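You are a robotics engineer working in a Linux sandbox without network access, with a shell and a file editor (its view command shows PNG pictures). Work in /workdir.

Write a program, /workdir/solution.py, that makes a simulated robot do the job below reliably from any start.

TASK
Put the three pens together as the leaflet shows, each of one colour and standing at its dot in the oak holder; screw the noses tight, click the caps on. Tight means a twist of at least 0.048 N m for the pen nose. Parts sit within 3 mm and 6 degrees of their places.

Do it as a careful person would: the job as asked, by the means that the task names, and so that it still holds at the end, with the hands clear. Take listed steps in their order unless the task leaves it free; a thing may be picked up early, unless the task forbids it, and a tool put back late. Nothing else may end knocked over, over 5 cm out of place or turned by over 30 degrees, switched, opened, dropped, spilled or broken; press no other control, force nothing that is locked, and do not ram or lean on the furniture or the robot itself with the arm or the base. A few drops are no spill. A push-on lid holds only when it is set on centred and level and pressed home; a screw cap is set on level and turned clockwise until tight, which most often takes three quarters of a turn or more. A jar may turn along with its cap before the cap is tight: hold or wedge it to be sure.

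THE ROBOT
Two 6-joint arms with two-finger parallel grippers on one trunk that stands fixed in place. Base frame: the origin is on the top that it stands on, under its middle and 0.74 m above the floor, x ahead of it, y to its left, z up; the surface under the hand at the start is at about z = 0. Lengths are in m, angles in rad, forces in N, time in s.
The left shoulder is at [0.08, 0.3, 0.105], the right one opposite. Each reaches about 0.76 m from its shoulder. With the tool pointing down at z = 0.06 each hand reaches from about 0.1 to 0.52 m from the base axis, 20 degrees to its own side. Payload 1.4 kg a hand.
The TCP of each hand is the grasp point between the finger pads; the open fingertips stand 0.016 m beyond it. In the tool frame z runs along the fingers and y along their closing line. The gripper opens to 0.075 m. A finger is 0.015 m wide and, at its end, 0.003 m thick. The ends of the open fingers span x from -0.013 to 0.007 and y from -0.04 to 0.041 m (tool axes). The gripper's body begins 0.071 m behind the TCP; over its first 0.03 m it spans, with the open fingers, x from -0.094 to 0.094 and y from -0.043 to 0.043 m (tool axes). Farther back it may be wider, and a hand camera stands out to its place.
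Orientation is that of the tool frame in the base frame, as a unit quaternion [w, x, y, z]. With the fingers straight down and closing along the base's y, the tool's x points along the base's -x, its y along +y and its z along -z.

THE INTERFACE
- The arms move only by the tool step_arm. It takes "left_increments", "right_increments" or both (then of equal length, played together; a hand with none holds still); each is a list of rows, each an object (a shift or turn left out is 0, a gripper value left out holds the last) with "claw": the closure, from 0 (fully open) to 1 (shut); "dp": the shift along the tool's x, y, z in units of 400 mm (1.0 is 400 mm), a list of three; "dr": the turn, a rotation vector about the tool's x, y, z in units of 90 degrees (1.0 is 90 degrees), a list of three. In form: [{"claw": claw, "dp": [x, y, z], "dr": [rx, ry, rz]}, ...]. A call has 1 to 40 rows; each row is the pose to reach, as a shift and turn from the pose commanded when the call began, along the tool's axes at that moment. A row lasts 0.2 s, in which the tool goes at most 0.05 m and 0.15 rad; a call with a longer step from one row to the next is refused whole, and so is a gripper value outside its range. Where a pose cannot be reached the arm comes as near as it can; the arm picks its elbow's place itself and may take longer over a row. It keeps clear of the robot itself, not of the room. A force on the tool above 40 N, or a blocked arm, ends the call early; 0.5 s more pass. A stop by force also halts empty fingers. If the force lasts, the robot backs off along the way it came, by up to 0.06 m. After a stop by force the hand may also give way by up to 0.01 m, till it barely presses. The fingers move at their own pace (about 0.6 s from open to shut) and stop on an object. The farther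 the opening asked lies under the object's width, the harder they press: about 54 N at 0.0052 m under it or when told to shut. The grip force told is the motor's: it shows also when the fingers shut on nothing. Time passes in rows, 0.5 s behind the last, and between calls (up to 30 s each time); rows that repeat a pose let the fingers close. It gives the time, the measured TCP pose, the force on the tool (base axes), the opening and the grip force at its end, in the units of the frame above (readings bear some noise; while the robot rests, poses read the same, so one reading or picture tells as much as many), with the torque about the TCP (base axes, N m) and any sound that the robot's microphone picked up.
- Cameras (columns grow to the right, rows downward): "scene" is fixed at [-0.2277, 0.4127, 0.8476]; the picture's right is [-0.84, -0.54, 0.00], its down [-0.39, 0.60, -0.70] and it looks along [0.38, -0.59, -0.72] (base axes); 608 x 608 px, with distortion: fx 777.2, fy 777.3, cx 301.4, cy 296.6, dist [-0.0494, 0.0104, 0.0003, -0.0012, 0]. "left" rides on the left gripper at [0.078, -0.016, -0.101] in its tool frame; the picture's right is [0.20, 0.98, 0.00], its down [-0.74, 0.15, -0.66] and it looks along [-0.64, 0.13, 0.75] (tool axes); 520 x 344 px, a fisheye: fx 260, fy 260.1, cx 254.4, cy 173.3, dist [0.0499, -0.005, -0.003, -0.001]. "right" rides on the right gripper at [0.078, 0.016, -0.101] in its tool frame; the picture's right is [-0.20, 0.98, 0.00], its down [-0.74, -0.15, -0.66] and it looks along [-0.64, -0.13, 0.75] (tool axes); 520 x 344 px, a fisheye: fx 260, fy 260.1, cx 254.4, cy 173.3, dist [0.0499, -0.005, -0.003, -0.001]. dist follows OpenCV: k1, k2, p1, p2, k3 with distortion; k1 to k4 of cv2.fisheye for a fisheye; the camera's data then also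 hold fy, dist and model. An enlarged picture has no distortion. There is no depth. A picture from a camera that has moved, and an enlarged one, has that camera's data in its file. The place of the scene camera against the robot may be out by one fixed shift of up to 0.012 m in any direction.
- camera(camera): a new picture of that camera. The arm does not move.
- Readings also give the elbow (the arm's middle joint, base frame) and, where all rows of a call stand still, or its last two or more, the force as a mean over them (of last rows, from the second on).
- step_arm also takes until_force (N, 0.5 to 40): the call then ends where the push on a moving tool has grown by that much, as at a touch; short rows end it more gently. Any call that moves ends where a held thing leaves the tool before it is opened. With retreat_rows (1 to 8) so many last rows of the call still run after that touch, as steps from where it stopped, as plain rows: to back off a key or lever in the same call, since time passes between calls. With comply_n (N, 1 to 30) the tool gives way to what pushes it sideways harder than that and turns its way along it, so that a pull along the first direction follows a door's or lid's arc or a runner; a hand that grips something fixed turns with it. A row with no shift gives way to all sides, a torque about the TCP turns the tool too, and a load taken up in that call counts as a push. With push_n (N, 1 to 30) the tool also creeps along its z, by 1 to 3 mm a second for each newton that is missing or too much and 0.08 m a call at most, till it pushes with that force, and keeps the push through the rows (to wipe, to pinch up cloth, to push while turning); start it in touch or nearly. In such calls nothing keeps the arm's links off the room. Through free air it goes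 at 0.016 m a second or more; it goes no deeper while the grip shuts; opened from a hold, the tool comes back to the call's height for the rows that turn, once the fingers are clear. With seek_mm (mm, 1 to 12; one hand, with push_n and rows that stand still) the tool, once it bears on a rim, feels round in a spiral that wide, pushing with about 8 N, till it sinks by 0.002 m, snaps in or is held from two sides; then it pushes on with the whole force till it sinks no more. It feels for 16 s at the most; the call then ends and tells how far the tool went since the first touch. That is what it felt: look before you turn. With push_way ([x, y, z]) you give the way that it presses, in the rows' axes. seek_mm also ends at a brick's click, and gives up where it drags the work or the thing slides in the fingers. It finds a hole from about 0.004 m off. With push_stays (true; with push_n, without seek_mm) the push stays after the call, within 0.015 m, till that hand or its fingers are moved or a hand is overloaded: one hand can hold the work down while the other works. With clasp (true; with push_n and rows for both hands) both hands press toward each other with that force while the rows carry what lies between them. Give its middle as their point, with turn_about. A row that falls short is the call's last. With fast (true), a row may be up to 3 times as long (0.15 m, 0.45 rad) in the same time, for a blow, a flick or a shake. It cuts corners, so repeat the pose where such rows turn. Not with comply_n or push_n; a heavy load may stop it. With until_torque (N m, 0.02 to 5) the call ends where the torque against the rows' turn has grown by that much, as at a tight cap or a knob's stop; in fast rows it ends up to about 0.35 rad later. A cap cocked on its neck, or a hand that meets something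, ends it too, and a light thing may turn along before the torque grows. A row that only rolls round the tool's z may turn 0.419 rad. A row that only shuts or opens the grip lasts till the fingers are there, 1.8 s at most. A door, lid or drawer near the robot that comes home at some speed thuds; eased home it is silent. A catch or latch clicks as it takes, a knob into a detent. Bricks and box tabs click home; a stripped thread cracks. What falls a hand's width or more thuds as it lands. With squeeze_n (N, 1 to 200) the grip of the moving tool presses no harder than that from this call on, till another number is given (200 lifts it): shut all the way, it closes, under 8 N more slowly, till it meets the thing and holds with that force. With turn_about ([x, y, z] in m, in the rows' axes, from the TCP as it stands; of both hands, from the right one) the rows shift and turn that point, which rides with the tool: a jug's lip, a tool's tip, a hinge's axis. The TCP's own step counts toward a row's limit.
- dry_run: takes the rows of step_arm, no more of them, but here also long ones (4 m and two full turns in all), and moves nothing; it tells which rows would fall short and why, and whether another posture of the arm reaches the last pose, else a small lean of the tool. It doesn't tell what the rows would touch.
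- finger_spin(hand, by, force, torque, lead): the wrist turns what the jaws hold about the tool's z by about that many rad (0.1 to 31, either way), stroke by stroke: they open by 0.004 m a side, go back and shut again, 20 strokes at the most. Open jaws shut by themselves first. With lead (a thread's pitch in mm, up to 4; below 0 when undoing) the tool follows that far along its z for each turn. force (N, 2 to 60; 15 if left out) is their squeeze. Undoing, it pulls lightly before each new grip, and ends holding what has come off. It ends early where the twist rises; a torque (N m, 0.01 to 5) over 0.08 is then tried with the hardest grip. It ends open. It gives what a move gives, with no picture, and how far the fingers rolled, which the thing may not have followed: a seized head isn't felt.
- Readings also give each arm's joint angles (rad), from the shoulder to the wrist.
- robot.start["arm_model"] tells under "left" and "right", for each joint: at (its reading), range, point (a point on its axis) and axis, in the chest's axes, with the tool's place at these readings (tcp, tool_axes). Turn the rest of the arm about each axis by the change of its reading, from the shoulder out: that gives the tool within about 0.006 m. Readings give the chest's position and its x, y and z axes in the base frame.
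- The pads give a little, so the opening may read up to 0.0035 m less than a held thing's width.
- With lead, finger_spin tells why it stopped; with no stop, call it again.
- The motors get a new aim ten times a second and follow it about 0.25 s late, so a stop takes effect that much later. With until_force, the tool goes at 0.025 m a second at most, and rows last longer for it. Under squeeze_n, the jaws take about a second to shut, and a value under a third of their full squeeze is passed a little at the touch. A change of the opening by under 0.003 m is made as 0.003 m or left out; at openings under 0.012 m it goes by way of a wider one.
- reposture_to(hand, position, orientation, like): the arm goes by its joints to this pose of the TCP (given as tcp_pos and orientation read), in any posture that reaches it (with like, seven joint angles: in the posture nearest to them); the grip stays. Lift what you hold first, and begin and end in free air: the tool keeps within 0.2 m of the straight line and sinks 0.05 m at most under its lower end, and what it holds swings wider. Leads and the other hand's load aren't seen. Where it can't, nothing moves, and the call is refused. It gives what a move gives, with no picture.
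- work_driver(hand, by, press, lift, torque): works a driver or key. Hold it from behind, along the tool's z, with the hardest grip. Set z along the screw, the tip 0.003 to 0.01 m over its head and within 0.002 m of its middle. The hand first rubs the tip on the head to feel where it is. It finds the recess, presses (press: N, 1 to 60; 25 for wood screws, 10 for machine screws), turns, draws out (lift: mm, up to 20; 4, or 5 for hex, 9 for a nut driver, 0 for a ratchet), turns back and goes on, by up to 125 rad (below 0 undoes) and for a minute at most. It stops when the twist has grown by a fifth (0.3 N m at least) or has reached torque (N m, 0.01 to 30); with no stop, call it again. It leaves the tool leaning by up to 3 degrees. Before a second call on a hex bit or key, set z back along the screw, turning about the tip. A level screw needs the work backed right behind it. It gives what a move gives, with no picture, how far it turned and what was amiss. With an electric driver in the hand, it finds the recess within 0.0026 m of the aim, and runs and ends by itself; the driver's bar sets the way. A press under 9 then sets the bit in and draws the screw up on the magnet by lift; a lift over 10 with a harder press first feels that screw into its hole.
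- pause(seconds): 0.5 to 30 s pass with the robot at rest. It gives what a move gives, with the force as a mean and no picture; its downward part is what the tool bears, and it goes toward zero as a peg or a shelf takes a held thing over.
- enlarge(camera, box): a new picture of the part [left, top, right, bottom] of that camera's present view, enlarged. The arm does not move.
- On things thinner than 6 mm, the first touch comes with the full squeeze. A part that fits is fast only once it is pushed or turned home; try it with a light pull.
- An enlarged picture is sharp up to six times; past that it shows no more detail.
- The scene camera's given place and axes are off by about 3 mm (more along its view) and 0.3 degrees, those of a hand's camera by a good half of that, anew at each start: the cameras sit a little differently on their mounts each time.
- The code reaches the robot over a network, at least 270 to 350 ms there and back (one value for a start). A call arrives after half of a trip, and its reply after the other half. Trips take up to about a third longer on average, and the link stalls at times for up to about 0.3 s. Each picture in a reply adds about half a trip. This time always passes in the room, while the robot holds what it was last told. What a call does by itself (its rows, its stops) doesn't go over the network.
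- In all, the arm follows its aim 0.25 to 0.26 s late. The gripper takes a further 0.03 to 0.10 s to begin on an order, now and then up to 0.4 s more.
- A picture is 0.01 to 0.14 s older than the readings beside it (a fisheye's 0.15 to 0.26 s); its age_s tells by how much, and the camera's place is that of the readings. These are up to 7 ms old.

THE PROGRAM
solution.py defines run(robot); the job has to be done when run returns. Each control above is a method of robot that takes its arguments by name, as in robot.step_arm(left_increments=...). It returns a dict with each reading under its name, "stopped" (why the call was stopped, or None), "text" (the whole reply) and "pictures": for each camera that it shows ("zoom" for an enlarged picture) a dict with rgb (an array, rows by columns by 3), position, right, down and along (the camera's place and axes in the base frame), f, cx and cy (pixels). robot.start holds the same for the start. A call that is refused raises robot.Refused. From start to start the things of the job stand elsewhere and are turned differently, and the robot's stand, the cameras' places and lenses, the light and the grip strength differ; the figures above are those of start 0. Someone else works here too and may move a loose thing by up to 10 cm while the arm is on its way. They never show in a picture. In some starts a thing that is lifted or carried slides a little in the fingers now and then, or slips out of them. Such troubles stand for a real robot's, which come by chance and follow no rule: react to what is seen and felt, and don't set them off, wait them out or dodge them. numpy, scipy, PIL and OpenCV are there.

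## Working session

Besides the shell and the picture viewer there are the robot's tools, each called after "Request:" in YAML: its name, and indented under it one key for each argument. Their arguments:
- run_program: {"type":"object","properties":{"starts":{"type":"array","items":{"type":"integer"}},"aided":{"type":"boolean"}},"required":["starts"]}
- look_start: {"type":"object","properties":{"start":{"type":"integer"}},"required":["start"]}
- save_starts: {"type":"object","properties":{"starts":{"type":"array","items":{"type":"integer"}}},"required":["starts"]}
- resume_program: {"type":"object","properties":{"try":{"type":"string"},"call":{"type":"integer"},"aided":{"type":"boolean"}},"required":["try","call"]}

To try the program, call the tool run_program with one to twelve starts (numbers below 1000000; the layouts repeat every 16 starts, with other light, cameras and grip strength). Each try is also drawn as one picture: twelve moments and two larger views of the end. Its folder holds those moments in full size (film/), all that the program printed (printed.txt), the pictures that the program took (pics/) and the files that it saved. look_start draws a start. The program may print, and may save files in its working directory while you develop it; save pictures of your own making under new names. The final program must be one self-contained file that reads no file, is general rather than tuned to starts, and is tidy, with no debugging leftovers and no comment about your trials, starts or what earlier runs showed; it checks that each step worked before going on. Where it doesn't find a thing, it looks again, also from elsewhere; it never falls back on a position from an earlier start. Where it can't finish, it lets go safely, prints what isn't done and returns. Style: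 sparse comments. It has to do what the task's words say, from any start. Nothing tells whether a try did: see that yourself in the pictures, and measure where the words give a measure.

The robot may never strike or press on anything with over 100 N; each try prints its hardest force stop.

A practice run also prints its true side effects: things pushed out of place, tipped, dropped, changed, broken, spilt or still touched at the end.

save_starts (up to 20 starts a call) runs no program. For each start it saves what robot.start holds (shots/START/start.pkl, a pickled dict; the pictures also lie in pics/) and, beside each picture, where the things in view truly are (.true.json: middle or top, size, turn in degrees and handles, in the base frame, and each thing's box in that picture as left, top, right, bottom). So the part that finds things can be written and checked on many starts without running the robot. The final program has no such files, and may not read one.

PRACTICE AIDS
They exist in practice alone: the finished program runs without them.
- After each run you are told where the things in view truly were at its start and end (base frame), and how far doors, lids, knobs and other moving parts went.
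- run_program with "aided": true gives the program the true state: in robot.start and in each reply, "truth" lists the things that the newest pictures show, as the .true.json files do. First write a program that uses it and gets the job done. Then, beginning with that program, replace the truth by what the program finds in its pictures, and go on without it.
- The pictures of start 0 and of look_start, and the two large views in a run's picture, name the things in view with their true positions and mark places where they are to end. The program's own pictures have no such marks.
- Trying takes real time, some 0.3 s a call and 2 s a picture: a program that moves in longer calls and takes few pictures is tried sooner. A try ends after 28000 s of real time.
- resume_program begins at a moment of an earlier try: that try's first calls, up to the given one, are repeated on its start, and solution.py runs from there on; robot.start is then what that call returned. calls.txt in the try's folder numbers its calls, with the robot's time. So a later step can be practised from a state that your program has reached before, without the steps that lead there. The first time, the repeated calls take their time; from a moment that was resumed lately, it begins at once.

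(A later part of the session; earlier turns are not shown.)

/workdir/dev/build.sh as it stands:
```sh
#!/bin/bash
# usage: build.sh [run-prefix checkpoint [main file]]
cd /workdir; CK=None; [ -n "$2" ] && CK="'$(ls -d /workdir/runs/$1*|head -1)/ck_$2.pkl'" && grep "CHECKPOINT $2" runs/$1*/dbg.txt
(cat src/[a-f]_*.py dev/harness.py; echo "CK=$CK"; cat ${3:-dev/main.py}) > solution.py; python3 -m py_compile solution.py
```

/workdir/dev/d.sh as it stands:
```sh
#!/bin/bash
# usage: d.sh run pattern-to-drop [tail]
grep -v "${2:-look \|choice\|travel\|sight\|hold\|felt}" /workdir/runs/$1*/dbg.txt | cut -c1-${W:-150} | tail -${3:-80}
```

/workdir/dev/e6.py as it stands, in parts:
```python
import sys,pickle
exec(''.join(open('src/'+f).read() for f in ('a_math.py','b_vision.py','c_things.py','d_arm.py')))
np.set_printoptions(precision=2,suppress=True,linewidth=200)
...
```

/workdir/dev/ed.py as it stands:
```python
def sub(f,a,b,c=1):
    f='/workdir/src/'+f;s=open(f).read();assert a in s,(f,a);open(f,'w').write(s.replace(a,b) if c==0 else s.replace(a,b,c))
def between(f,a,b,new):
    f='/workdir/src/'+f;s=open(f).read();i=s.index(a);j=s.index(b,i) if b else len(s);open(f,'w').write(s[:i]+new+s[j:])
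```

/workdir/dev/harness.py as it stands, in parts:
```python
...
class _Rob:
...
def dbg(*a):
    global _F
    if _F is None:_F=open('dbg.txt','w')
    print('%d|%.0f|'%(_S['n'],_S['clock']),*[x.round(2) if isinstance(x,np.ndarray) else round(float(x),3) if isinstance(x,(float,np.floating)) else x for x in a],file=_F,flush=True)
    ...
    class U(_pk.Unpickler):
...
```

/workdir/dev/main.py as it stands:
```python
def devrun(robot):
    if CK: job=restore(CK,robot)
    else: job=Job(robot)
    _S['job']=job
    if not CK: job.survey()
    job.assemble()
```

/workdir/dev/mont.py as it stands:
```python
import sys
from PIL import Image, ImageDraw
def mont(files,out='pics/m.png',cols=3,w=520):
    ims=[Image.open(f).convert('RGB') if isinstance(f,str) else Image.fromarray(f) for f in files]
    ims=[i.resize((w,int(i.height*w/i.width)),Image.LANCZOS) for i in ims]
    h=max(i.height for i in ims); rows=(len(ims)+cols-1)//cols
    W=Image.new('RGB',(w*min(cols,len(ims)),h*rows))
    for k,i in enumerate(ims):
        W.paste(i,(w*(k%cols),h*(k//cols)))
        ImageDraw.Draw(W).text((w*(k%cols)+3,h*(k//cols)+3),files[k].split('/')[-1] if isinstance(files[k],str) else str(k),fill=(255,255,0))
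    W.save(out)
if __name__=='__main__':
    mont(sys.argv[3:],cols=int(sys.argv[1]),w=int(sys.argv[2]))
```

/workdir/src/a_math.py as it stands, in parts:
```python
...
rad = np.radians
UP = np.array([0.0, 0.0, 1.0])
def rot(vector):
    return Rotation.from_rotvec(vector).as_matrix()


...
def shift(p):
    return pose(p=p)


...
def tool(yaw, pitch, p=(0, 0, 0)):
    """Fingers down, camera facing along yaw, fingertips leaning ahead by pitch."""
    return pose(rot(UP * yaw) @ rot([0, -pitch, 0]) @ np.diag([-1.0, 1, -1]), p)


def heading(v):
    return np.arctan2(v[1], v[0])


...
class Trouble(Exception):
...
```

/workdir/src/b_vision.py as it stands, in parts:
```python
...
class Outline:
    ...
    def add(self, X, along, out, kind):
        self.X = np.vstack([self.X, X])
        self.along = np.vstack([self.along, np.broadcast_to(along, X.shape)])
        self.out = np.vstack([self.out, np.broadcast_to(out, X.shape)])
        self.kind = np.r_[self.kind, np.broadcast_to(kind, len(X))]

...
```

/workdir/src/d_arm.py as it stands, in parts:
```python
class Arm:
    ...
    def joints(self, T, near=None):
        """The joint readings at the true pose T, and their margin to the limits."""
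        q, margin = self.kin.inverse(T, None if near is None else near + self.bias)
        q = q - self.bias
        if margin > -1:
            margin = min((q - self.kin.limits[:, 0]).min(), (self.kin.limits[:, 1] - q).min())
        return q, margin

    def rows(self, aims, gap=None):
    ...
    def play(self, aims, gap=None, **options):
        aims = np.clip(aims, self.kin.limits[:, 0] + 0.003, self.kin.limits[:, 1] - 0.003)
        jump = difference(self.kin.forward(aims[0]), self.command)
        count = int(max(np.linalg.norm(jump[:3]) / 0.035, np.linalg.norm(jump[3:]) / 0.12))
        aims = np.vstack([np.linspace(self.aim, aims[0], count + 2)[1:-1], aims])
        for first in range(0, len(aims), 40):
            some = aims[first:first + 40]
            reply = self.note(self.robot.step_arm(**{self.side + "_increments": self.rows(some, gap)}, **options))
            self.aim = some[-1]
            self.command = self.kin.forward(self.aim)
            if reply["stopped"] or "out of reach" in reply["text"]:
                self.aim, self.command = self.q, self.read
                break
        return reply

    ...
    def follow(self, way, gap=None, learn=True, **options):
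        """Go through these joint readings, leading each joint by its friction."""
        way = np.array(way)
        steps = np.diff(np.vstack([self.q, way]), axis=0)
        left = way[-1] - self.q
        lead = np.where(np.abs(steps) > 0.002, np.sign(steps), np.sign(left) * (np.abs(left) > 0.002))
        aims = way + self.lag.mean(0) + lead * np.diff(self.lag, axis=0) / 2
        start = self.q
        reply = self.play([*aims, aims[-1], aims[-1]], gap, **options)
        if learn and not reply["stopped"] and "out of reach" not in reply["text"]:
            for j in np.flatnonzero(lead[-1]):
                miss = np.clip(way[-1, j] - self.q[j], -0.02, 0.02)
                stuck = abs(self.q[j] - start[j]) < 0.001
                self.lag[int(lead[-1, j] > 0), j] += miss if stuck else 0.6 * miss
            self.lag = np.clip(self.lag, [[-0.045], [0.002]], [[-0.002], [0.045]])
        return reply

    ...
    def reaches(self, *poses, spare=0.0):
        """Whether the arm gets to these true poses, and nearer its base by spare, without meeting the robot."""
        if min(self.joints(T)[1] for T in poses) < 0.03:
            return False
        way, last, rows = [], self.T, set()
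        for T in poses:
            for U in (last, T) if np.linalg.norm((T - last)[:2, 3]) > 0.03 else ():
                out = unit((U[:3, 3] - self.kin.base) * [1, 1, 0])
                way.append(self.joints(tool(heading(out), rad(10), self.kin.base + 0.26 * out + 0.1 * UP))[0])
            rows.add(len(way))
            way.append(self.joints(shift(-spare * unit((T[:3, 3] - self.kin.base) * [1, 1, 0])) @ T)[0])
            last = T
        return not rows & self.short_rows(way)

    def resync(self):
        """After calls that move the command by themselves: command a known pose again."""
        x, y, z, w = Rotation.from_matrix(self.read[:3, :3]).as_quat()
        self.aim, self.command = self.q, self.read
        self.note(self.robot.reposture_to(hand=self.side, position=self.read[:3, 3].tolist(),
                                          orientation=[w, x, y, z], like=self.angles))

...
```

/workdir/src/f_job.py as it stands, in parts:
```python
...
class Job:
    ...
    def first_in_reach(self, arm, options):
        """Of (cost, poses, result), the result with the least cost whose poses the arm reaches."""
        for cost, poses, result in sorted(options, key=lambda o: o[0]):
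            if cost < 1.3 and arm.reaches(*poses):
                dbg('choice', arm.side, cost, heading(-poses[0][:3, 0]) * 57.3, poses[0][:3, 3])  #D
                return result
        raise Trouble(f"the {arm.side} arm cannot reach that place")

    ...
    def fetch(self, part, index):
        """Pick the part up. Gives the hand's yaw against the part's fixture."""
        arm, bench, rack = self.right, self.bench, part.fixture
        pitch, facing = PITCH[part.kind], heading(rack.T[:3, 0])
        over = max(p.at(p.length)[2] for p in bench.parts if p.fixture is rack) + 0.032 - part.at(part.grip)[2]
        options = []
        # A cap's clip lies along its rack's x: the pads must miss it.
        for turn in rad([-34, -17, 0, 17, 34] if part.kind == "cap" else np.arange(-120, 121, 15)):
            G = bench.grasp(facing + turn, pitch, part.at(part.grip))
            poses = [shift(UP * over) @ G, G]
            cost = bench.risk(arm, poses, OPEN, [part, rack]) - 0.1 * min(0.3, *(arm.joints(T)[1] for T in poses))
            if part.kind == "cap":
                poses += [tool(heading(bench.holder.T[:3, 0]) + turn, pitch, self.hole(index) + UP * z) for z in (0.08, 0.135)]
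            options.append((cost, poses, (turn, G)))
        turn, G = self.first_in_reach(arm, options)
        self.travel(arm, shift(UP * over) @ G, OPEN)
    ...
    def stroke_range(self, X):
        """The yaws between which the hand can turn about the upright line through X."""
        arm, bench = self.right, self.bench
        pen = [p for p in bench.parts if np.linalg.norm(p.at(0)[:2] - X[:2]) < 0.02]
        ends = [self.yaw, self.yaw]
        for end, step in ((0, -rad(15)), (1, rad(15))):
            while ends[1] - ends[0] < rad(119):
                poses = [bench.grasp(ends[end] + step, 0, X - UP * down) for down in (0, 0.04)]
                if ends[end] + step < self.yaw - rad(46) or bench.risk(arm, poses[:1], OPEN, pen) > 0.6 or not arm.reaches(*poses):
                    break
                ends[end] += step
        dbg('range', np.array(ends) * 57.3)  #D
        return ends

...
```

```bash
cd /workdir && cut -d'|' -f3 runs/042*/dbg.txt; python3 -c "print('       ',*['%2d'%(y//15) for y in range(-135,136,15)])"
```

```text
 red cap
    0: 24 24 14  8 14 24 24
    5: 24 24  0  0 14 24 24
   10: 24 24  -  -  8 24 24
   15: 24 14  -  -  4 24 24
   20: 24  4  -  -  - 24 24
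 blue cap
    0: 24 24 24 24 24 24 24
    5: 24 24 24 24 24 24 24
   10: 24 14 14 24 24 24 24
   15: 24  0  4 24 24 24 24
   20: 14  -  - 14 24 24 24
 green low
    0: 24 24 24 24 24 24 24
    5: 24 24 24 24 24 14 14
   10: 24 24 24 24 24  4  4
   15: 24 24 24 24 24  -  -
   20: 24 24 24 24 24  -  -
 green high
    0:  L  L  L  L  L  L  L
    5:  L  L 14 24 24 24 24
   10:  L 14 24 24 24 24 24
   15:  L 24 24 24 24 24 24
   20:  L 24 24 24 24 24 24
 red low
    0: 24 24 24 24 24 24 24
    5: 24 24 24 24 24 24 24
   10: 24 24 24 24 24 24 24
   15: 24 24 24 24 24 24 24
   20: 24 24 24 24 24 24 24
 blue high
    0:  -  -  -  -  -  - 24
    5:  L  -  -  -  -  - 24
   10:  L  -  -  -  -  -  -
   15:  L  -  -  -  -  -  -
   20:  L  L  -  -  -  -  -
 red nose
   -10:  -  -  -  -  4  8  4  -  -  -  -  0  -  -  -  -  -  -  L
    -5:  -  -  -  -  4  8  -  -  -  -  -  -  -  -  -  -  -  -  L
     0:  -  -  -  -  -  8  -  -  -  -  -  -  -  -  -  -  -  L  L
 green nose
    -5:  -  4  8  8 14 14  -  -  - 14 14  8  4  0  -  -  L  L  L
     0:  -  4  8  8 14  0  -  -  - 14 14  4  4  -  -  L  L  L  L
     5:  -  4  8  8 14  -  -  -  - 14  8  0  0  -  -  L  L  L  L
 nose hover green
   -10:  L  L  L  L  L  L  L  L  L  L  L  L  L  L  L  L  L  L  L
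    -5:  L  L  L  L  L 14 24 24 24 24 24 24 24 24 24 24 24 14  L
     0:  L  L  L  L  L 24 24 24 24 24 24 24 24 24 24 24 24 14  L
 nose hover blue
   -10:  L  L  L  L  L  -  -  -  -  -  L  L  L  L  L  L  L  -  -
    -5:  L  L  L  L  L  -  -  -  -  -  -  -  -  -  -  -  -  -  -
     0:  L  L  L  L  L  -  -  -  -  -  -  -  -  -  -  -  -  -  -
 stroke green
     0:  L  L  L  8 24 24 24 24 24 24 24  8  8 14 24 24 24 24 24
 stroke red
     0:  L  L  L  L 24 24 24 24 24 24 24 24 24 24 24 24 24 24 24
 barrel green
    10:  L  L  L 14 24 24 24 24 24 24 14  -  -  0 24 24 24 24 24
    20:  L  L  L  L 24 24 14 24 24 24  -  -  -  - 24 14 14 24 24
 refill green hi
    10:  L  L  L  L  L  L  L  L 24 24 24 24 24 24 24  L  L  L  L
    20:  L  L  L  L  L  L  L 14 24 24 24 24 24 24 24 14  L  L  L
 real time 195.444 cpu 12.192
        -9 -8 -7 -6 -5 -4 -3 -2 -1  0  1  2  3  4  5  6  7  8  9
```

```bash
cd /workdir && python3 - <<'E'
exec(open('dev/ed.py').read())
between('d_arm.py','        way, last, rows = [], self.T, set()','        return not rows &','''        way, last, rows = [], self.T, set()
        for T in poses:
            first, end = (heading(U[:3, 3] - self.kin.base) for U in (last, T))
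            if np.linalg.norm((T - last)[:2, 3]) > 0.03:
                for angle in np.linspace(first, end, 2 + int(abs(end - first) / 0.8)):
                    way.append(self.joints(tool(angle, rad(10), self.kin.base + rot(UP * angle) @ [0.26, 0, 0.1]))[0])
            rows.add(len(way))
            way.append(self.joints(shift(-spare * rot(UP * end)[:, 0]) @ T)[0])
            last = T
''')
sub('d_arm.py','''            if reply["stopped"] or "out of reach" in reply["text"]:
                self.aim, self.command = self.q, self.read
                break
''','''            if reply["stopped"]:
                self.aim, self.command = self.q, self.read
                break
            if "out of reach" in reply["text"]:
                self.resync()
                return dict(reply, stopped="out of reach")
''')
sub('d_arm.py',''' and not reply["stopped"] and "out of reach" not in reply["text"]:''',''' and not reply["stopped"]:''')
between('f_job.py','''        for cost, poses, result in sorted(options''','''        raise Trouble(f"the {arm.side} arm cannot''','''        for spare in (0.008, 0.004, 0):
            for cost, poses, result in sorted(options, key=lambda o: o[0]):
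                if cost < 1.3 and arm.reaches(*poses, spare=spare):
                    dbg('choice', arm.side, cost, heading(-poses[0][:3, 0]) * 57.3, poses[0][:3, 3] * 1e3, spare)  #D
                    return result
''')
sub('f_job.py','np.arange(-120, 121, 15)','np.arange(-120, 121, 10)')
sub('f_job.py','not arm.reaches(*poses):','not arm.reaches(*poses, spare=0.004):')
E
dev/build.sh 041 10
```

```text
1051|1818| CHECKPOINT 10 call 1051
```

Request:
resume_program:
  try: "041_start0"
  call: 1051
  aided: true

```text
start 0: the program ran to its end; ended at 1936 s after 82 calls; force stops 0; side effects: none; picture: runs/043_start0/film.png
truly, at the start (base frame, m): pen barrel middle [0.217, 0.075, 0.043], turned -90.0 degrees; pen refill middle [0.153, 0.025, 0.057], turned -90.0 degrees; pen barrel middle [0.217, 0.025, 0.043], turned -90.0 degrees; pen refill middle [0.153, 0.075, 0.057], turned -90.0 degrees; pen barrel middle [0.217, 0.125, 0.043], turned -90.0 degrees; pen refill middle [0.153, 0.125, 0.057], turned -90.0 degrees; pen nose middle [0.153, -0.445, 0.03], turned -90.0 degrees; pen cap middle [0.218, -0.395, 0.042], turned -90.0 degrees; pen nose middle [0.153, -0.345, 0.03], turned -90.0 degrees; pen cap middle [0.218, -0.345, 0.042], turned -90.0 degrees; pen nose middle [0.153, -0.395, 0.03], turned -90.0 degrees; pen cap middle [0.218, -0.445, 0.042], turned -90.0 degrees; leaflet middle [0.341, -0.048, 0.133], turned -89.0 degrees; magazine file middle [0.475, -0.68, 0.155], turned -92.0 degrees
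truly, at the end (base frame, m): pen barrel middle [0.193, -0.095, 0.044], turned -113.0 degrees; pen barrel middle [0.193, -0.16, 0.044], turned 16.0 degrees; pen barrel middle [0.193, -0.225, 0.044], turned -110.0 degrees; pen nose middle [0.193, -0.095, 0.09], turned -2.0 degrees; pen cap middle [0.194, -0.095, 0.105], turned -91.0 degrees; pen nose middle [0.193, -0.16, 0.09], turned 82.0 degrees; pen cap middle [0.194, -0.16, 0.105], turned -90.0 degrees; pen nose middle [0.193, -0.225, 0.09], turned 119.0 degrees; pen cap middle [0.194, -0.225, 0.105], turned -90.0 degrees; leaflet middle [0.341, -0.048, 0.133], turned -89.0 degrees
```

```bash
cd /workdir && dev/d.sh 043 'look \|hold\|felt\|settled' 100 | sed 's/| refill[^|]*//'
```

```text
1051|0| CHECKPOINT 10 call 1051
1054|0| choice right 0.219 18.597 [ 210.38 -343.97  103.  ] 0.008
1055|0| travel right [ 0.21 -0.34  0.1 ] cost 0.021 21 top 0.194
1064|1835| shut red cap 14.4 [0.35 0.22 0.2 ]
1067|1837| choice right 0.0 18.861 [ 192.22 -155.08  166.35] 0.008
1068|1837| travel right [ 0.19 -0.16  0.17] cost 0.028 28 top 0.187
1071|1845| choice left 0.212 -81.122 [161.35  40.88 145.  ] 0.008
1072|1845| travel left [0.16 0.04 0.14] cost 0.005 5 top 0.163
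1079|1851|     sight right red nose 0.875 70 [-0.04  0.03] lean -0.163
1079|1851|     sight left red nose 0.842 48 [0.94 0.56] lean 0.095
1079|1851|     sight right red cap 0.865 45 [0.13 0.57] lean 0.029
1079|1851|     sight left red cap 0.883 53 [0.69 1.23] lean 1.487
1079|1851| align red cap 0 [-0.74  0.77  0.16] tilt [1.39 0.46]
1079|1851|       T barrel 193 -160 z6 y16 t0 | nose 193 -160 z72 y82 t0 | cap 192 -158 z120 y-90 t1
1080|1856| lower 0.1 [0.05 0.16 0.97] F [2.4 1.5 2.9]
1081|1860| lower 0.076 [-0.84  0.24  0.86] F [3.2 2.8 2.9]
1082|1862|   <step_arm> ['heard: snap']
1087|1868|     sight left red cap 0.901 91 [1.99 0.56] lean 0.378
1087|1868| CHECK red cap [1.99 0.56] 0.378 0.901
1087|1868|       T barrel 193 -160 z6 y16 t0 | nose 193 -160 z72 y82 t0 | cap 194 -160 z75 y-90 t0
1087|1868| CHECKPOINT 11 call 1087
1088|1868| choice right 0.014 1.596 [ 212.18 -393.87  103.  ] 0.008
1089|1868| travel right [ 0.21 -0.39  0.1 ] cost 0.029 29 top 0.193
1098|1886| shut blue cap 14.4 [0.14 1.13 0.34]
1101|1888| choice right 0.0 1.919 [190.58 -89.14 166.43] 0.008
1102|1888| travel right [ 0.19 -0.09  0.17] cost 0.037 37 top 0.186
1108|1898| choice left 0.224 -74.122 [135.36 100.61 145.  ] 0.008
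1109|1898| travel left [0.14 0.1  0.14] cost 0.01 10 top 0.179
1110|1903|   <step_arm> ['the left forearm leant on something, up to 20 N', 'stopped in row 10 (left hand): the arm was blocked (forearm on something 
1112|1905|   <step_arm> ['the left forearm leant on something, up to 5 N']
1113|1907|   <step_arm> ['the left forearm leant on something, up to 8 N']
1117|1907|     sight right blue nose 0.863 69 [0.25 0.79] lean -0.068
1117|1907|     sight left blue nose 0.829 68 [1.17 0.37] lean 0.13
1117|1907|     sight right blue cap 0.727 40 [1.12 0.96] lean -0.003
1117|1907|     sight left blue cap 0.883 53 [ 1.73 -0.04] lean -0.05
1117|1907| align blue cap 0 [-0.22  1.94 -2.43] tilt [0.67 0.18]
1117|1907|       T barrel 193 -95 z6 y-113 t0 | nose 193 -95 z72 y-2 t0 | cap 193 -92 z118 y-90 t1
1118|1911|   <step_arm> ['the left forearm leant on something, up to 8 N']
1119|1913|   <step_arm> ['the left forearm leant on something, up to 8 N']
1120|1915|   <step_arm> ['the left forearm leant on something, up to 8 N']
1121|1918|   <step_arm> ['the left forearm leant on something, up to 8 N']
1125|1918|     sight right blue nose 0.845 49 [-0.3  -0.51] lean -0.039
1125|1918|     sight left blue nose 0.803 57 [-0.17  0.17] lean 0.213
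1125|1918|     sight right blue cap 0.939 46 [ 0.09 -0.07] lean 0.027
1125|1918|     sight left blue cap 0.879 51 [-0.08  0.29] lean 0.802
1125|1918| align blue cap 1 [-0.98  0.97 -0.4 ] tilt [1.25 0.3 ]
1125|1918|       T barrel 193 -95 z6 y-113 t0 | nose 193 -95 z72 y-2 t0 | cap 192 -94 z120 y-91 t1
1126|1923| lower 0.1 [-2.39  1.28  0.42] F [2.8 4.2 3.3]
1127|1927|   <step_arm> ['the left forearm leant on something, up to 6 N']
1127|1927| lower 0.076 [-2.24  0.85  0.32] F [1.9 3.5 3.1]
1128|1929|   <step_arm> ['heard: snap']
1129|1930|   <reposture_to> ['the left forearm leant on something, up to 7 N']
1133|1934|     sight left blue cap 0.583 70 [1.9 0.5] lean 0.591
1133|1934| CHECK blue cap [1.9 0.5] 0.591 0.583
1133|1934|       T barrel 193 -95 z6 y-113 t0 | nose 193 -95 z72 y-2 t0 | cap 194 -95 z75 y-91 t0
1133|1934| real time 55.379 cpu 5.139
```

```bash
cd /workdir && python3 - <<'E'
import pickle,glob
L=pickle.load(open(glob.glob('runs/043*/log.pkl')[0],'rb'))
for n,name,k,r in L:
    if n in(1110,): print([l for l in r['text'].split('\n') if 'forearm' in l or l.startswith('left')])
for d in ('034','035','040','041','043'):
  L=pickle.load(open(glob.glob('runs/%s*/log.pkl'%d)[0],'rb'))
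  for n,name,k,r in L:
    if name=='step_arm' and 'left_increments' in k: print(d,n,r['left_tcp_pos'],r['left_joint angles'],r['left_elbow'])
E
ls runs/043_start0/film; python3 dev/mont.py 4 400 runs/043_start0/ov_1079_l*.jpg runs/043_start0/ov_1087_l*.jpg runs/043_start0/ov_1133_l*.jpg runs/043_start0/ov_1079_r*.jpg  $(ls runs/043_start0/film/* | tail -2)
```

```text
['left_tcp_pos: [0.137, 0.0826, 0.1726]', 'left_orientation: [0.299, 0.565, 0.734, -0.228]', 'left_wrist_force: [1.8, 0.0, -2.2]', 'left_ft_torque: [-0.02, 0.0, -0.01]', 'left_finger_gap: 0.0749', 'left_finger_force: 0.0', 'left_joint angles: [1.187, -0.691, 0.0, 2.232, 0.831, 1.487, -0.091]', 'left_elbow: [0.0041, 0.437, 0.3091]', "left joints allow a turn about the tool's z of: [2.094, -2.269]", 'the left forearm leant on something, up to 20 N', 'stopped in row 10 (left hand): the arm was blocked (forearm on something outside); the commanded pose is now the measured one']
034 13 [0.2037, 0.3669, 0.1592] [-0.403, -0.386, 0.0, 1.981, 1.415, 1.501, -0.396] [-0.013, 0.269, 0.35]
034 39 [0.1852, -0.0212, 0.1418] [1.108, -0.141, 0.0, 1.988, 0.654, 1.3, -0.319] [0.0521, 0.316, 0.366]
034 64 [0.2283, 0.3732, 0.1646] [-0.375, -0.382, 0.0, 1.96, 1.33, 1.508, -0.396] [-0.013, 0.271, 0.3501]
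034 86 [0.1845, 0.0292, 0.1591] [1.002, -0.365, 0.0, 2.114, 0.71, 1.215, -0.415] [0.02, 0.363, 0.352]
034 111 [0.2272, 0.3725, 0.1647] [-0.387, -0.386, 0.0, 1.96, 1.332, 1.496, -0.387] [-0.0129, 0.27, 0.3501]
034 137 [0.1889, 0.0964, 0.1599] [0.787, -0.565, 0.0, 2.208, 0.873, 1.101, -0.616] [-0.0261, 0.386, 0.328]
034 162 [0.2279, 0.3734, 0.1625] [-0.384, -0.379, 0.0, 1.965, 1.328, 1.499, -0.394] [-0.012, 0.271, 0.3499]
034 190 [0.1834, -0.0375, 0.1501] [1.131, -0.126, 0.0, 1.965, 0.614, 1.295, -0.314] [0.0539, 0.312, 0.3668]
035 162 [0.2268, 0.3732, 0.1639] [-0.386, -0.38, 0.0, 1.962, 1.333, 1.499, -0.396] [-0.0117, 0.271, 0.3501]
035 190 [0.1825, -0.0368, 0.1474] [1.133, -0.127, 0.0, 1.974, 0.609, 1.295, -0.316] [0.0539, 0.3119, 0.367]
035 230 [0.2283, 0.3724, 0.1676] [-0.374, -0.389, 0.0, 1.953, 1.333, 1.508, -0.391] [-0.0152, 0.2709, 0.3488]
035 255 [0.1853, 0.0276, 0.158] [1.007, -0.363, 0.0, 2.115, 0.7, 1.225, -0.414] [0.021, 0.362, 0.352]
035 295 [0.2251, 0.3715, 0.166] [-0.38, -0.401, 0.0, 1.965, 1.335, 1.503, -0.379] [-0.0169, 0.269, 0.348]
035 319 [0.1879, 0.0969, 0.1606] [0.794, -0.579, 0.0, 2.215, 0.866, 1.115, -0.602] [-0.0271, 0.389, 0.3259]
035 377 [0.1609, -0.0388, 0.1558] [1.239, -0.197, 0.0, 2.023, 0.56, 1.445, -0.14] [0.0499, 0.3299, 0.364]
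040 378 [0.1596, -0.0372, 0.156] [1.243, -0.201, 0.0, 2.023, 0.567, 1.445, -0.14] [0.049, 0.3309, 0.364]
040 588 [0.1615, 0.0231, 0.1609] [1.145, -0.435, 0.0, 2.171, 0.644, 1.386, -0.201] [0.0221, 0.383, 0.3441]
040 798 [0.1895, 0.0936, 0.1581] [0.803, -0.557, 0.0, 2.21, 0.86, 1.119, -0.609] [-0.023, 0.3859, 0.329]
041 1031 [0.1634, -0.0414, 0.1573] [1.244, -0.19, 0.0, 2.014, 0.557, 1.464, -0.136] [0.05, 0.3281, 0.364]
043 1073 [0.1618, 0.0233, 0.1596] [1.148, -0.431, 0.0, 2.169, 0.648, 1.396, -0.199] [0.0232, 0.3829, 0.345]
043 1110 [0.137, 0.0826, 0.1726] [1.187, -0.691, 0.0, 2.232, 0.831, 1.487, -0.091] [0.0041, 0.437, 0.3091]
00_1752s.png
01_1752s.png
02_1752s.png
03_1845s.png
04_1845s.png
05_1845s.png
06_1845s.png
07_1845s.png
08_1845s.png
09_1936s.png
10_1936s.png
11_1936s.png
```

View /workdir/pics/m.png

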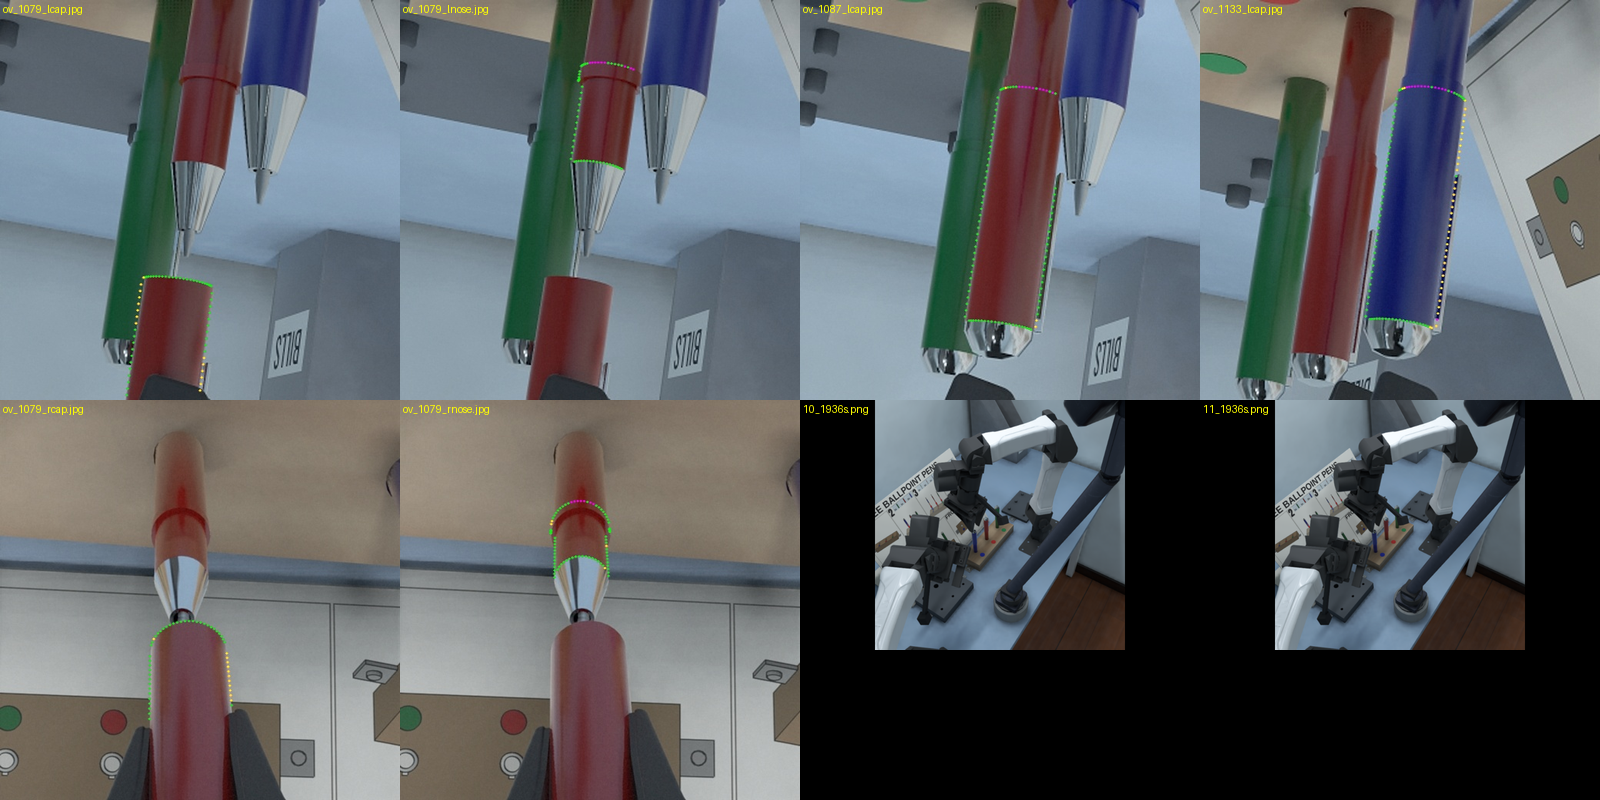

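```bash
cd /workdir; wc -l src/*.py dev/*.py; cat src/a_math.py src/b_vision.py
```

```text
   122 src/a_math.py
   194 src/b_vision.py
   154 src/c_things.py
   209 src/d_arm.py
   241 src/e_bench.py
   372 src/f_job.py
    30 dev/arm0.py
    38 dev/base.py
    20 dev/e1.py
    28 dev/e2.py
    18 dev/e3.py
    15 dev/e4.py
    26 dev/e5.py
    23 dev/e6.py
     4 dev/ed.py
    24 dev/fake.py
    83 dev/harness.py
    35 dev/kin.py
     9 dev/lg.py
     6 dev/main.py
    13 dev/mont.py
    18 dev/off.py
    12 dev/off2.py
    11 dev/t1.py
     8 dev/t2.py
    18 dev/t3.py
    54 dev/t4.py
    22 dev/t5.py
    21 dev/t6.py
     7 dev/t7.py
    16 dev/t8.py
     8 dev/t9.py
   150 dev/v0.py
    97 dev/x1.py
    20 dev/x2.py
     8 dev/x3.py
    17 dev/x4.py
    28 dev/x5.py
    19 dev/x6.py
    18 dev/x7.py
    91 dev/xlib.py
   105 dev/xlib2.py
  2412 total
"""Assemble three ballpoint pens in the oak holder: barrels, refills, noses, caps.

The joint readings are too rough for these fits, so the hand camera's true pose
is found by fitting the outlines of the holder, the racks and the parts.
"""
import itertools
import re

import cv2
import numpy as np
from scipy.optimize import least_squares
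from scipy.spatial.transform import Rotation

rad = np.radians
UP = np.array([0.0, 0.0, 1.0])


def rot(vector):
    return Rotation.from_rotvec(vector).as_matrix()


def rotvec(matrix):
    return Rotation.from_matrix(matrix).as_rotvec()


def pose(R=np.eye(3), p=(0, 0, 0)):
    T = np.eye(4)
    T[:3, :3], T[:3, 3] = R, p
    return T


def shift(p):
    return pose(p=p)


def inv(T):
    return pose(T[:3, :3].T, -T[:3, :3].T @ T[:3, 3])


def apply(T, X):
    return np.asarray(X) @ T[:3, :3].T + T[:3, 3]


def unit(v):
    return v / (np.linalg.norm(v, axis=-1, keepdims=True) + 1e-12)


def nudge(x):
    return pose(rot(x[3:6]), x[:3])


def difference(A, B):
    return np.r_[A[:3, 3] - B[:3, 3], rotvec(A[:3, :3] @ B[:3, :3].T)]


def nearest_rotation(columns):
    U, _, V = np.linalg.svd(np.array(columns, float).T)
    return U @ V


def swing(a, b):
    """The shortest rotation that takes the unit vector a to b."""
    axis = np.cross(a, b)
    return rot(unit(axis) * np.arctan2(np.linalg.norm(axis), a @ b))


def tool(yaw, pitch, p=(0, 0, 0)):
    """Fingers down, camera facing along yaw, fingertips leaning ahead by pitch."""
    return pose(rot(UP * yaw) @ rot([0, -pitch, 0]) @ np.diag([-1.0, 1, -1]), p)


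def heading(v):
    return np.arctan2(v[1], v[0])


def wrap(angle):
    return (angle + np.pi) % (2 * np.pi) - np.pi


class Trouble(Exception):
    pass


class Kinematics:
    def __init__(self, start, side):
        model = start["arm_model"][side]
        used = [i for i, a in enumerate(model["axis"]) if np.linalg.norm(a) > 0.5]
        chest = pose(np.array(start["chest axes"]).T, start["chest position"])
        self.rest = np.array(model["at"])[used]
        self.limits = np.array(model["range"])[used]
        self.points = apply(chest, np.array(model["point"])[used])
        self.axes = unit(np.array(model["axis"])[used] @ chest[:3, :3].T)
        self.tcp = chest @ pose(nearest_rotation(model["tool_axes"]), model["tcp"])
        self.base = self.points[0] * [1, 1, 0]

    def chain(self, q):
        R, p, axes, points = np.eye(3), np.zeros(3), [], []
        for axis, point, turn in zip(self.axes, self.points, rot(self.axes * (q - self.rest)[:, None])):
            axes.append(R @ axis)
            points.append(R @ point + p)
            p = p + R @ (point - turn @ point)
            R = R @ turn
        return pose(R, p) @ self.tcp, np.array(axes), np.array(points)

    def forward(self, q):
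        return self.chain(q)[0]

    def inverse(self, T, q=None):
        """Joint angles for T and their least margin to a limit (negative if out of reach)."""
        if q is None:
            q = np.array([heading(T[:3, 3] - self.base) * self.axes[0, 2], 0.1, 1.8, 1.1, 1.57, 0.0])
        for _ in range(30):
            now, axes, points = self.chain(q)
            error = difference(T, now)
            if np.abs(error).max() < 1e-6:
                return q, min((q - self.limits[:, 0]).min(), (self.limits[:, 1] - q).min())
            J = np.vstack([np.cross(axes, now[:3, 3] - points).T, axes.T])
            step = np.linalg.solve(J.T @ J + 1e-7 * np.eye(6), J.T @ error)
            q = q + step * min(1, 0.5 / np.abs(step).max())
        return q, -1.0


COLOURS = ("red", "green", "blue")


class View:
    """A picture and its lens; T is the camera's pose as the robot reads it."""

    def __init__(self, picture):
        self.rgb = picture["rgb"].astype(np.float32)
        self.f = np.array([picture["f"], picture.get("fy", picture["f"])])
        self.c = np.array([picture["cx"], picture["cy"]])
        self.model, self.dist = picture.get("model"), picture.get("dist")
        self.T = pose(nearest_rotation([picture[k] for k in ("right", "down", "along")]), picture["position"])

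    def pixels(self, X):
        r = np.hypot(X[..., 0], X[..., 1]) + 1e-12
        if self.model == "fisheye":
            angle = np.arctan2(r, X[..., 2])
            scale = angle * np.polyval([*self.dist[::-1], 1], angle ** 2) / r
        else:
            scale = 1 / np.maximum(X[..., 2], 1e-3)
            if self.model:
                scale = scale * np.polyval([self.dist[1], self.dist[0], 1], (r * scale) ** 2)
        return X[..., :2] * scale[..., None] * self.f + self.c

    def rays(self, uv):
        xy = (np.asarray(uv, float) - self.c) / self.f
        want = np.linalg.norm(xy, axis=-1, keepdims=True)
        r = want
        if self.model == "fisheye":
            for _ in range(6):
                r = want / np.polyval([*self.dist[::-1], 1], r ** 2)
            return np.concatenate([unit(xy) * np.sin(r), np.cos(r)], -1)
        for _ in range(6 if self.model else 0):
            r = want / np.polyval([self.dist[1], self.dist[0], 1], r ** 2)
        return unit(np.concatenate([unit(xy) * r, np.ones_like(r)], -1))

    def shows(self, uv, border=4):
        return ((uv >= border) & (uv < np.array(self.rgb.shape[1::-1]) - 1 - border)).all(-1)

    def colours(self, uv):
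        uv = uv.astype(np.float32)
        return cv2.remap(self.rgb, uv[..., 0], uv[..., 1], cv2.INTER_LINEAR, borderMode=cv2.BORDER_REPLICATE)


def tint(rgb, kind):
    """How much each colour is of that kind."""
    r, g, b = np.moveaxis(rgb, -1, 0)
    total = r + g + b + 25
    if kind == "red":
        return (r - np.maximum(g, b)) / total
    if kind == "green":
        return 1.6 * (g - np.maximum(r, b)) / total
    if kind == "blue":
        return 1.15 * (b - np.maximum(r, g)) / total
    if kind == "oak":
        return (r - b) / 250
    return -0.4 * np.log(total) * (kind == "dark")


def contrast(step):
    """The worth of a sharp step in colour; glossy parts mirror what is around them at their edges."""
    size = np.linalg.norm(step, axis=-1)
    return 0.2 * size / (size + 16)


class Outline:
    """Points on visible edges, each with its tangent, outward way and the look of its inner side."""

    def __init__(self):
        self.X, self.along, self.out = (np.zeros((0, 3)) for _ in range(3))
        self.kind = np.zeros(0, "U5")

    def add(self, X, along, out, kind):
        self.X = np.vstack([self.X, X])
        self.along = np.vstack([self.along, np.broadcast_to(along, X.shape)])
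        self.out = np.vstack([self.out, np.broadcast_to(out, X.shape)])
        self.kind = np.r_[self.kind, np.broadcast_to(kind, len(X))]

    def line(self, P, Q, out, kind, count):
        P, Q = np.asarray(P, float), np.asarray(Q, float)
        self.add(P + (Q - P) * (np.arange(count)[:, None] + 0.5) / count, unit(Q - P), out, kind)

    def arc(self, centre, radius, middle, half, sign, kind, count):
        a = middle + half * (2 * (np.arange(count) + 0.5) / count - 1)
        e = np.c_[np.cos(a), np.sin(a), 0 * a]
        self.add(np.asarray(centre) + radius * e, np.cross(UP, e), sign * e, kind)

    def normals(self, view, T):
        uv, along, out = (view.pixels(apply(T, self.X + 1e-4 * way)) for way in (0, self.along, self.out))
        normal = unit(along - uv)[:, ::-1] * [1, -1]
        return normal * np.sign(((out - uv) * normal).sum(1))[:, None]

    def join(self, other, T=np.eye(4), keep=slice(None)):
        R = T[:3, :3].T
        self.add(apply(T, other.X[keep]), other.along[keep] @ R, other.out[keep] @ R, other.kind[keep])
        return self


def find_edges(view, T, outline, reach):
    """Search across the outline, placed at T in the camera's frame, for its edges.

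    Gives the points found, their pixels and normals, and how many were in view.
    """
    X = apply(T, outline.X)
    uv = view.pixels(X)
    seen = view.shows(uv) & (X[:, 2] > 0.02) & ((outline.kind != "steel") | (not view.model))
    if not seen.any():
        return np.zeros((0, 3)), np.zeros((0, 2)), np.zeros((0, 2)), 0
    X, uv, kinds = outline.X[seen], uv[seen], outline.kind[seen]
    normal = outline.normals(view, T)[seen]
    along = normal[:, ::-1] * [1, -1]
    s = np.arange(-reach - 3, reach + 3.01, 0.5)
    line = uv[:, None] + normal[:, None] * s[:, None]
    profile = sum(view.colours(line + along[:, None] * k) for k in (-1, 0, 1)) / 3
    like = np.zeros(profile.shape[:2])
    for kind in set(kinds):
        like[kinds == kind] = tint(profile[kinds == kind], kind)
    drop = (like[:, 2:-10] + like[:, 4:-8] - like[:, 8:-4] - like[:, 10:-2]) / 2
    if not view.model:
        glossy = np.isin(kinds, (*COLOURS, "steel"))
        drop[glossy] = 0.3 * np.maximum(drop[glossy], 0) + contrast(profile[glossy, 3:-9] - profile[glossy, 9:-3])
    best = np.argmax(drop * (1 - 0.3 * (s[6:-6] / reach) ** 2), 1)
    rows = np.arange(len(X))
    window = profile[rows[:, None], best[:, None] + np.arange(13)]
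    outer = window[:, -3:].mean(1)
    step = window[:, :3].mean(1) - outer
    mix = ((window[:, 2:-2] - outer[:, None]) * step[:, None]).sum(2) / ((step ** 2).sum(1)[:, None] + 1e-6)
    offset = s[best + 6] + (np.clip(mix, -0.3, 1.3).sum(1) - 4.5) / 2
    good = (drop[rows, best] > 0.06) & (np.linalg.norm(step, axis=1) > (12 if view.model else 7))
    return X[good], (uv + normal * offset[:, None])[good], normal[good], len(X)


def fit(views, T, outline_for, prior, reaches, zoom_gain=2):
    """Fit an object's pose T in the camera's frame to its edges.

    Gives the pose, the share of the outline in view that matches, and the number of matches.
    """
    for reach in reaches:
        outline = outline_for(T)
        wide = [reach * (zoom_gain if reach > 2 and not v.model else 1) for v in views]
        found = [find_edges(v, T, outline, w) for v, w in zip(views, wide)]
        scale = np.concatenate([np.full(len(f[0]), max(0.5 if v.model else 1.2, w / 3)) for v, f, w in zip(views, found, wide)])

        def errors(U):
            misses = [((v.pixels(apply(U, X)) - uv) * n).sum(1) for v, (X, uv, n, _) in zip(views, found)]
            return np.r_[np.concatenate(misses) / scale, prior(U)]

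        for _ in range(3):
            r = errors(T)
            J = np.array([errors(T @ nudge(d)) - r for d in 1e-6 * np.eye(6)]).T / 1e-6
            weight = np.ones(len(r))
            weight[:len(scale)] = (1 + r[:len(scale)] ** 2) ** -1.5
            T = T @ nudge(-np.linalg.solve(J.T @ (J * weight[:, None]), J.T @ (weight * r)))
    matches = int((np.abs(errors(T)[:len(scale)]) < 1.8).sum())
    return T, matches / max(1, sum(f[3] for f in found)), matches


def best_place(view, starts, outline, colour, span):
    """Of the poses, each moved across the picture by up to span, the one that puts a part's outline on its edges."""
    image = cv2.GaussianBlur(np.dstack([view.rgb, np.clip(tint(view.rgb, colour), 0, 0.25)]), (0, 0), 1.2)
    reach = span * view.f[0] / np.linalg.norm(starts[0][:3, 3])
    steps = np.linspace(-reach, reach, min(101, 2 * int(reach / 1.5) + 3))
    shifts = np.stack(np.meshgrid(steps, steps), -1).reshape(-1, 2)
    found = []
    for rank, T in enumerate(starts):
        uv, normal = view.pixels(apply(T, outline.X)), outline.normals(view, T)
        spots = (uv + shifts[:, None]).astype(np.float32)
        inner, outer, core = (cv2.remap(image, spots + (far * normal).astype(np.float32), None, cv2.INTER_LINEAR,
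                                        borderMode=cv2.BORDER_REPLICATE) for far in (-2, 2, -10))
        edge = contrast((inner - outer)[..., :3]) + 0.3 * (inner + core - 2 * outer)[..., 3] * (outline.kind == colour)
        weight = np.where(outline.along[:, 2] > 0.95, 1, 2)
        score = edge @ weight * (1 - 0.1 * (shifts ** 2).sum(1) / reach ** 2 - 0.003 * rank)
        turn = swing(*view.rays([uv.mean(0), uv.mean(0) + shifts[np.argmax(score)]]))
        found.append((score.max(), pose(turn) @ T))
    return max(found, key=lambda f: f[0])[1]


def best_turn(view, marks, span, roll=0.0):
    """The camera turn, within span, that puts the coloured marks (camera frame) on their colours."""
    maps = {}
    for kind in {kind for _, kind in marks}:
        mask = cv2.dilate(np.clip((tint(view.rgb, kind) - 0.15) * 8, 0, 1), np.ones((3, 3)))
        maps[kind] = cv2.GaussianBlur(mask, (0, 0), 2.5)
    steps = np.arange(-span, span + 1e-6, rad(0.6))
    grid = np.array(np.meshgrid(steps, steps, np.linspace(-roll, roll, 5 if roll else 1))).reshape(3, -1).T
    turns = rot(grid)
    score = -20 * (grid ** 2).sum(1)
    for X, kind in marks:
        uv = np.round(view.pixels(turns @ X)).astype(int)
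        seen = view.shows(uv, 0)
        score[seen] += maps[kind][uv[seen, 1], uv[seen, 0]]
    return pose(turns[np.argmax(score)])
```

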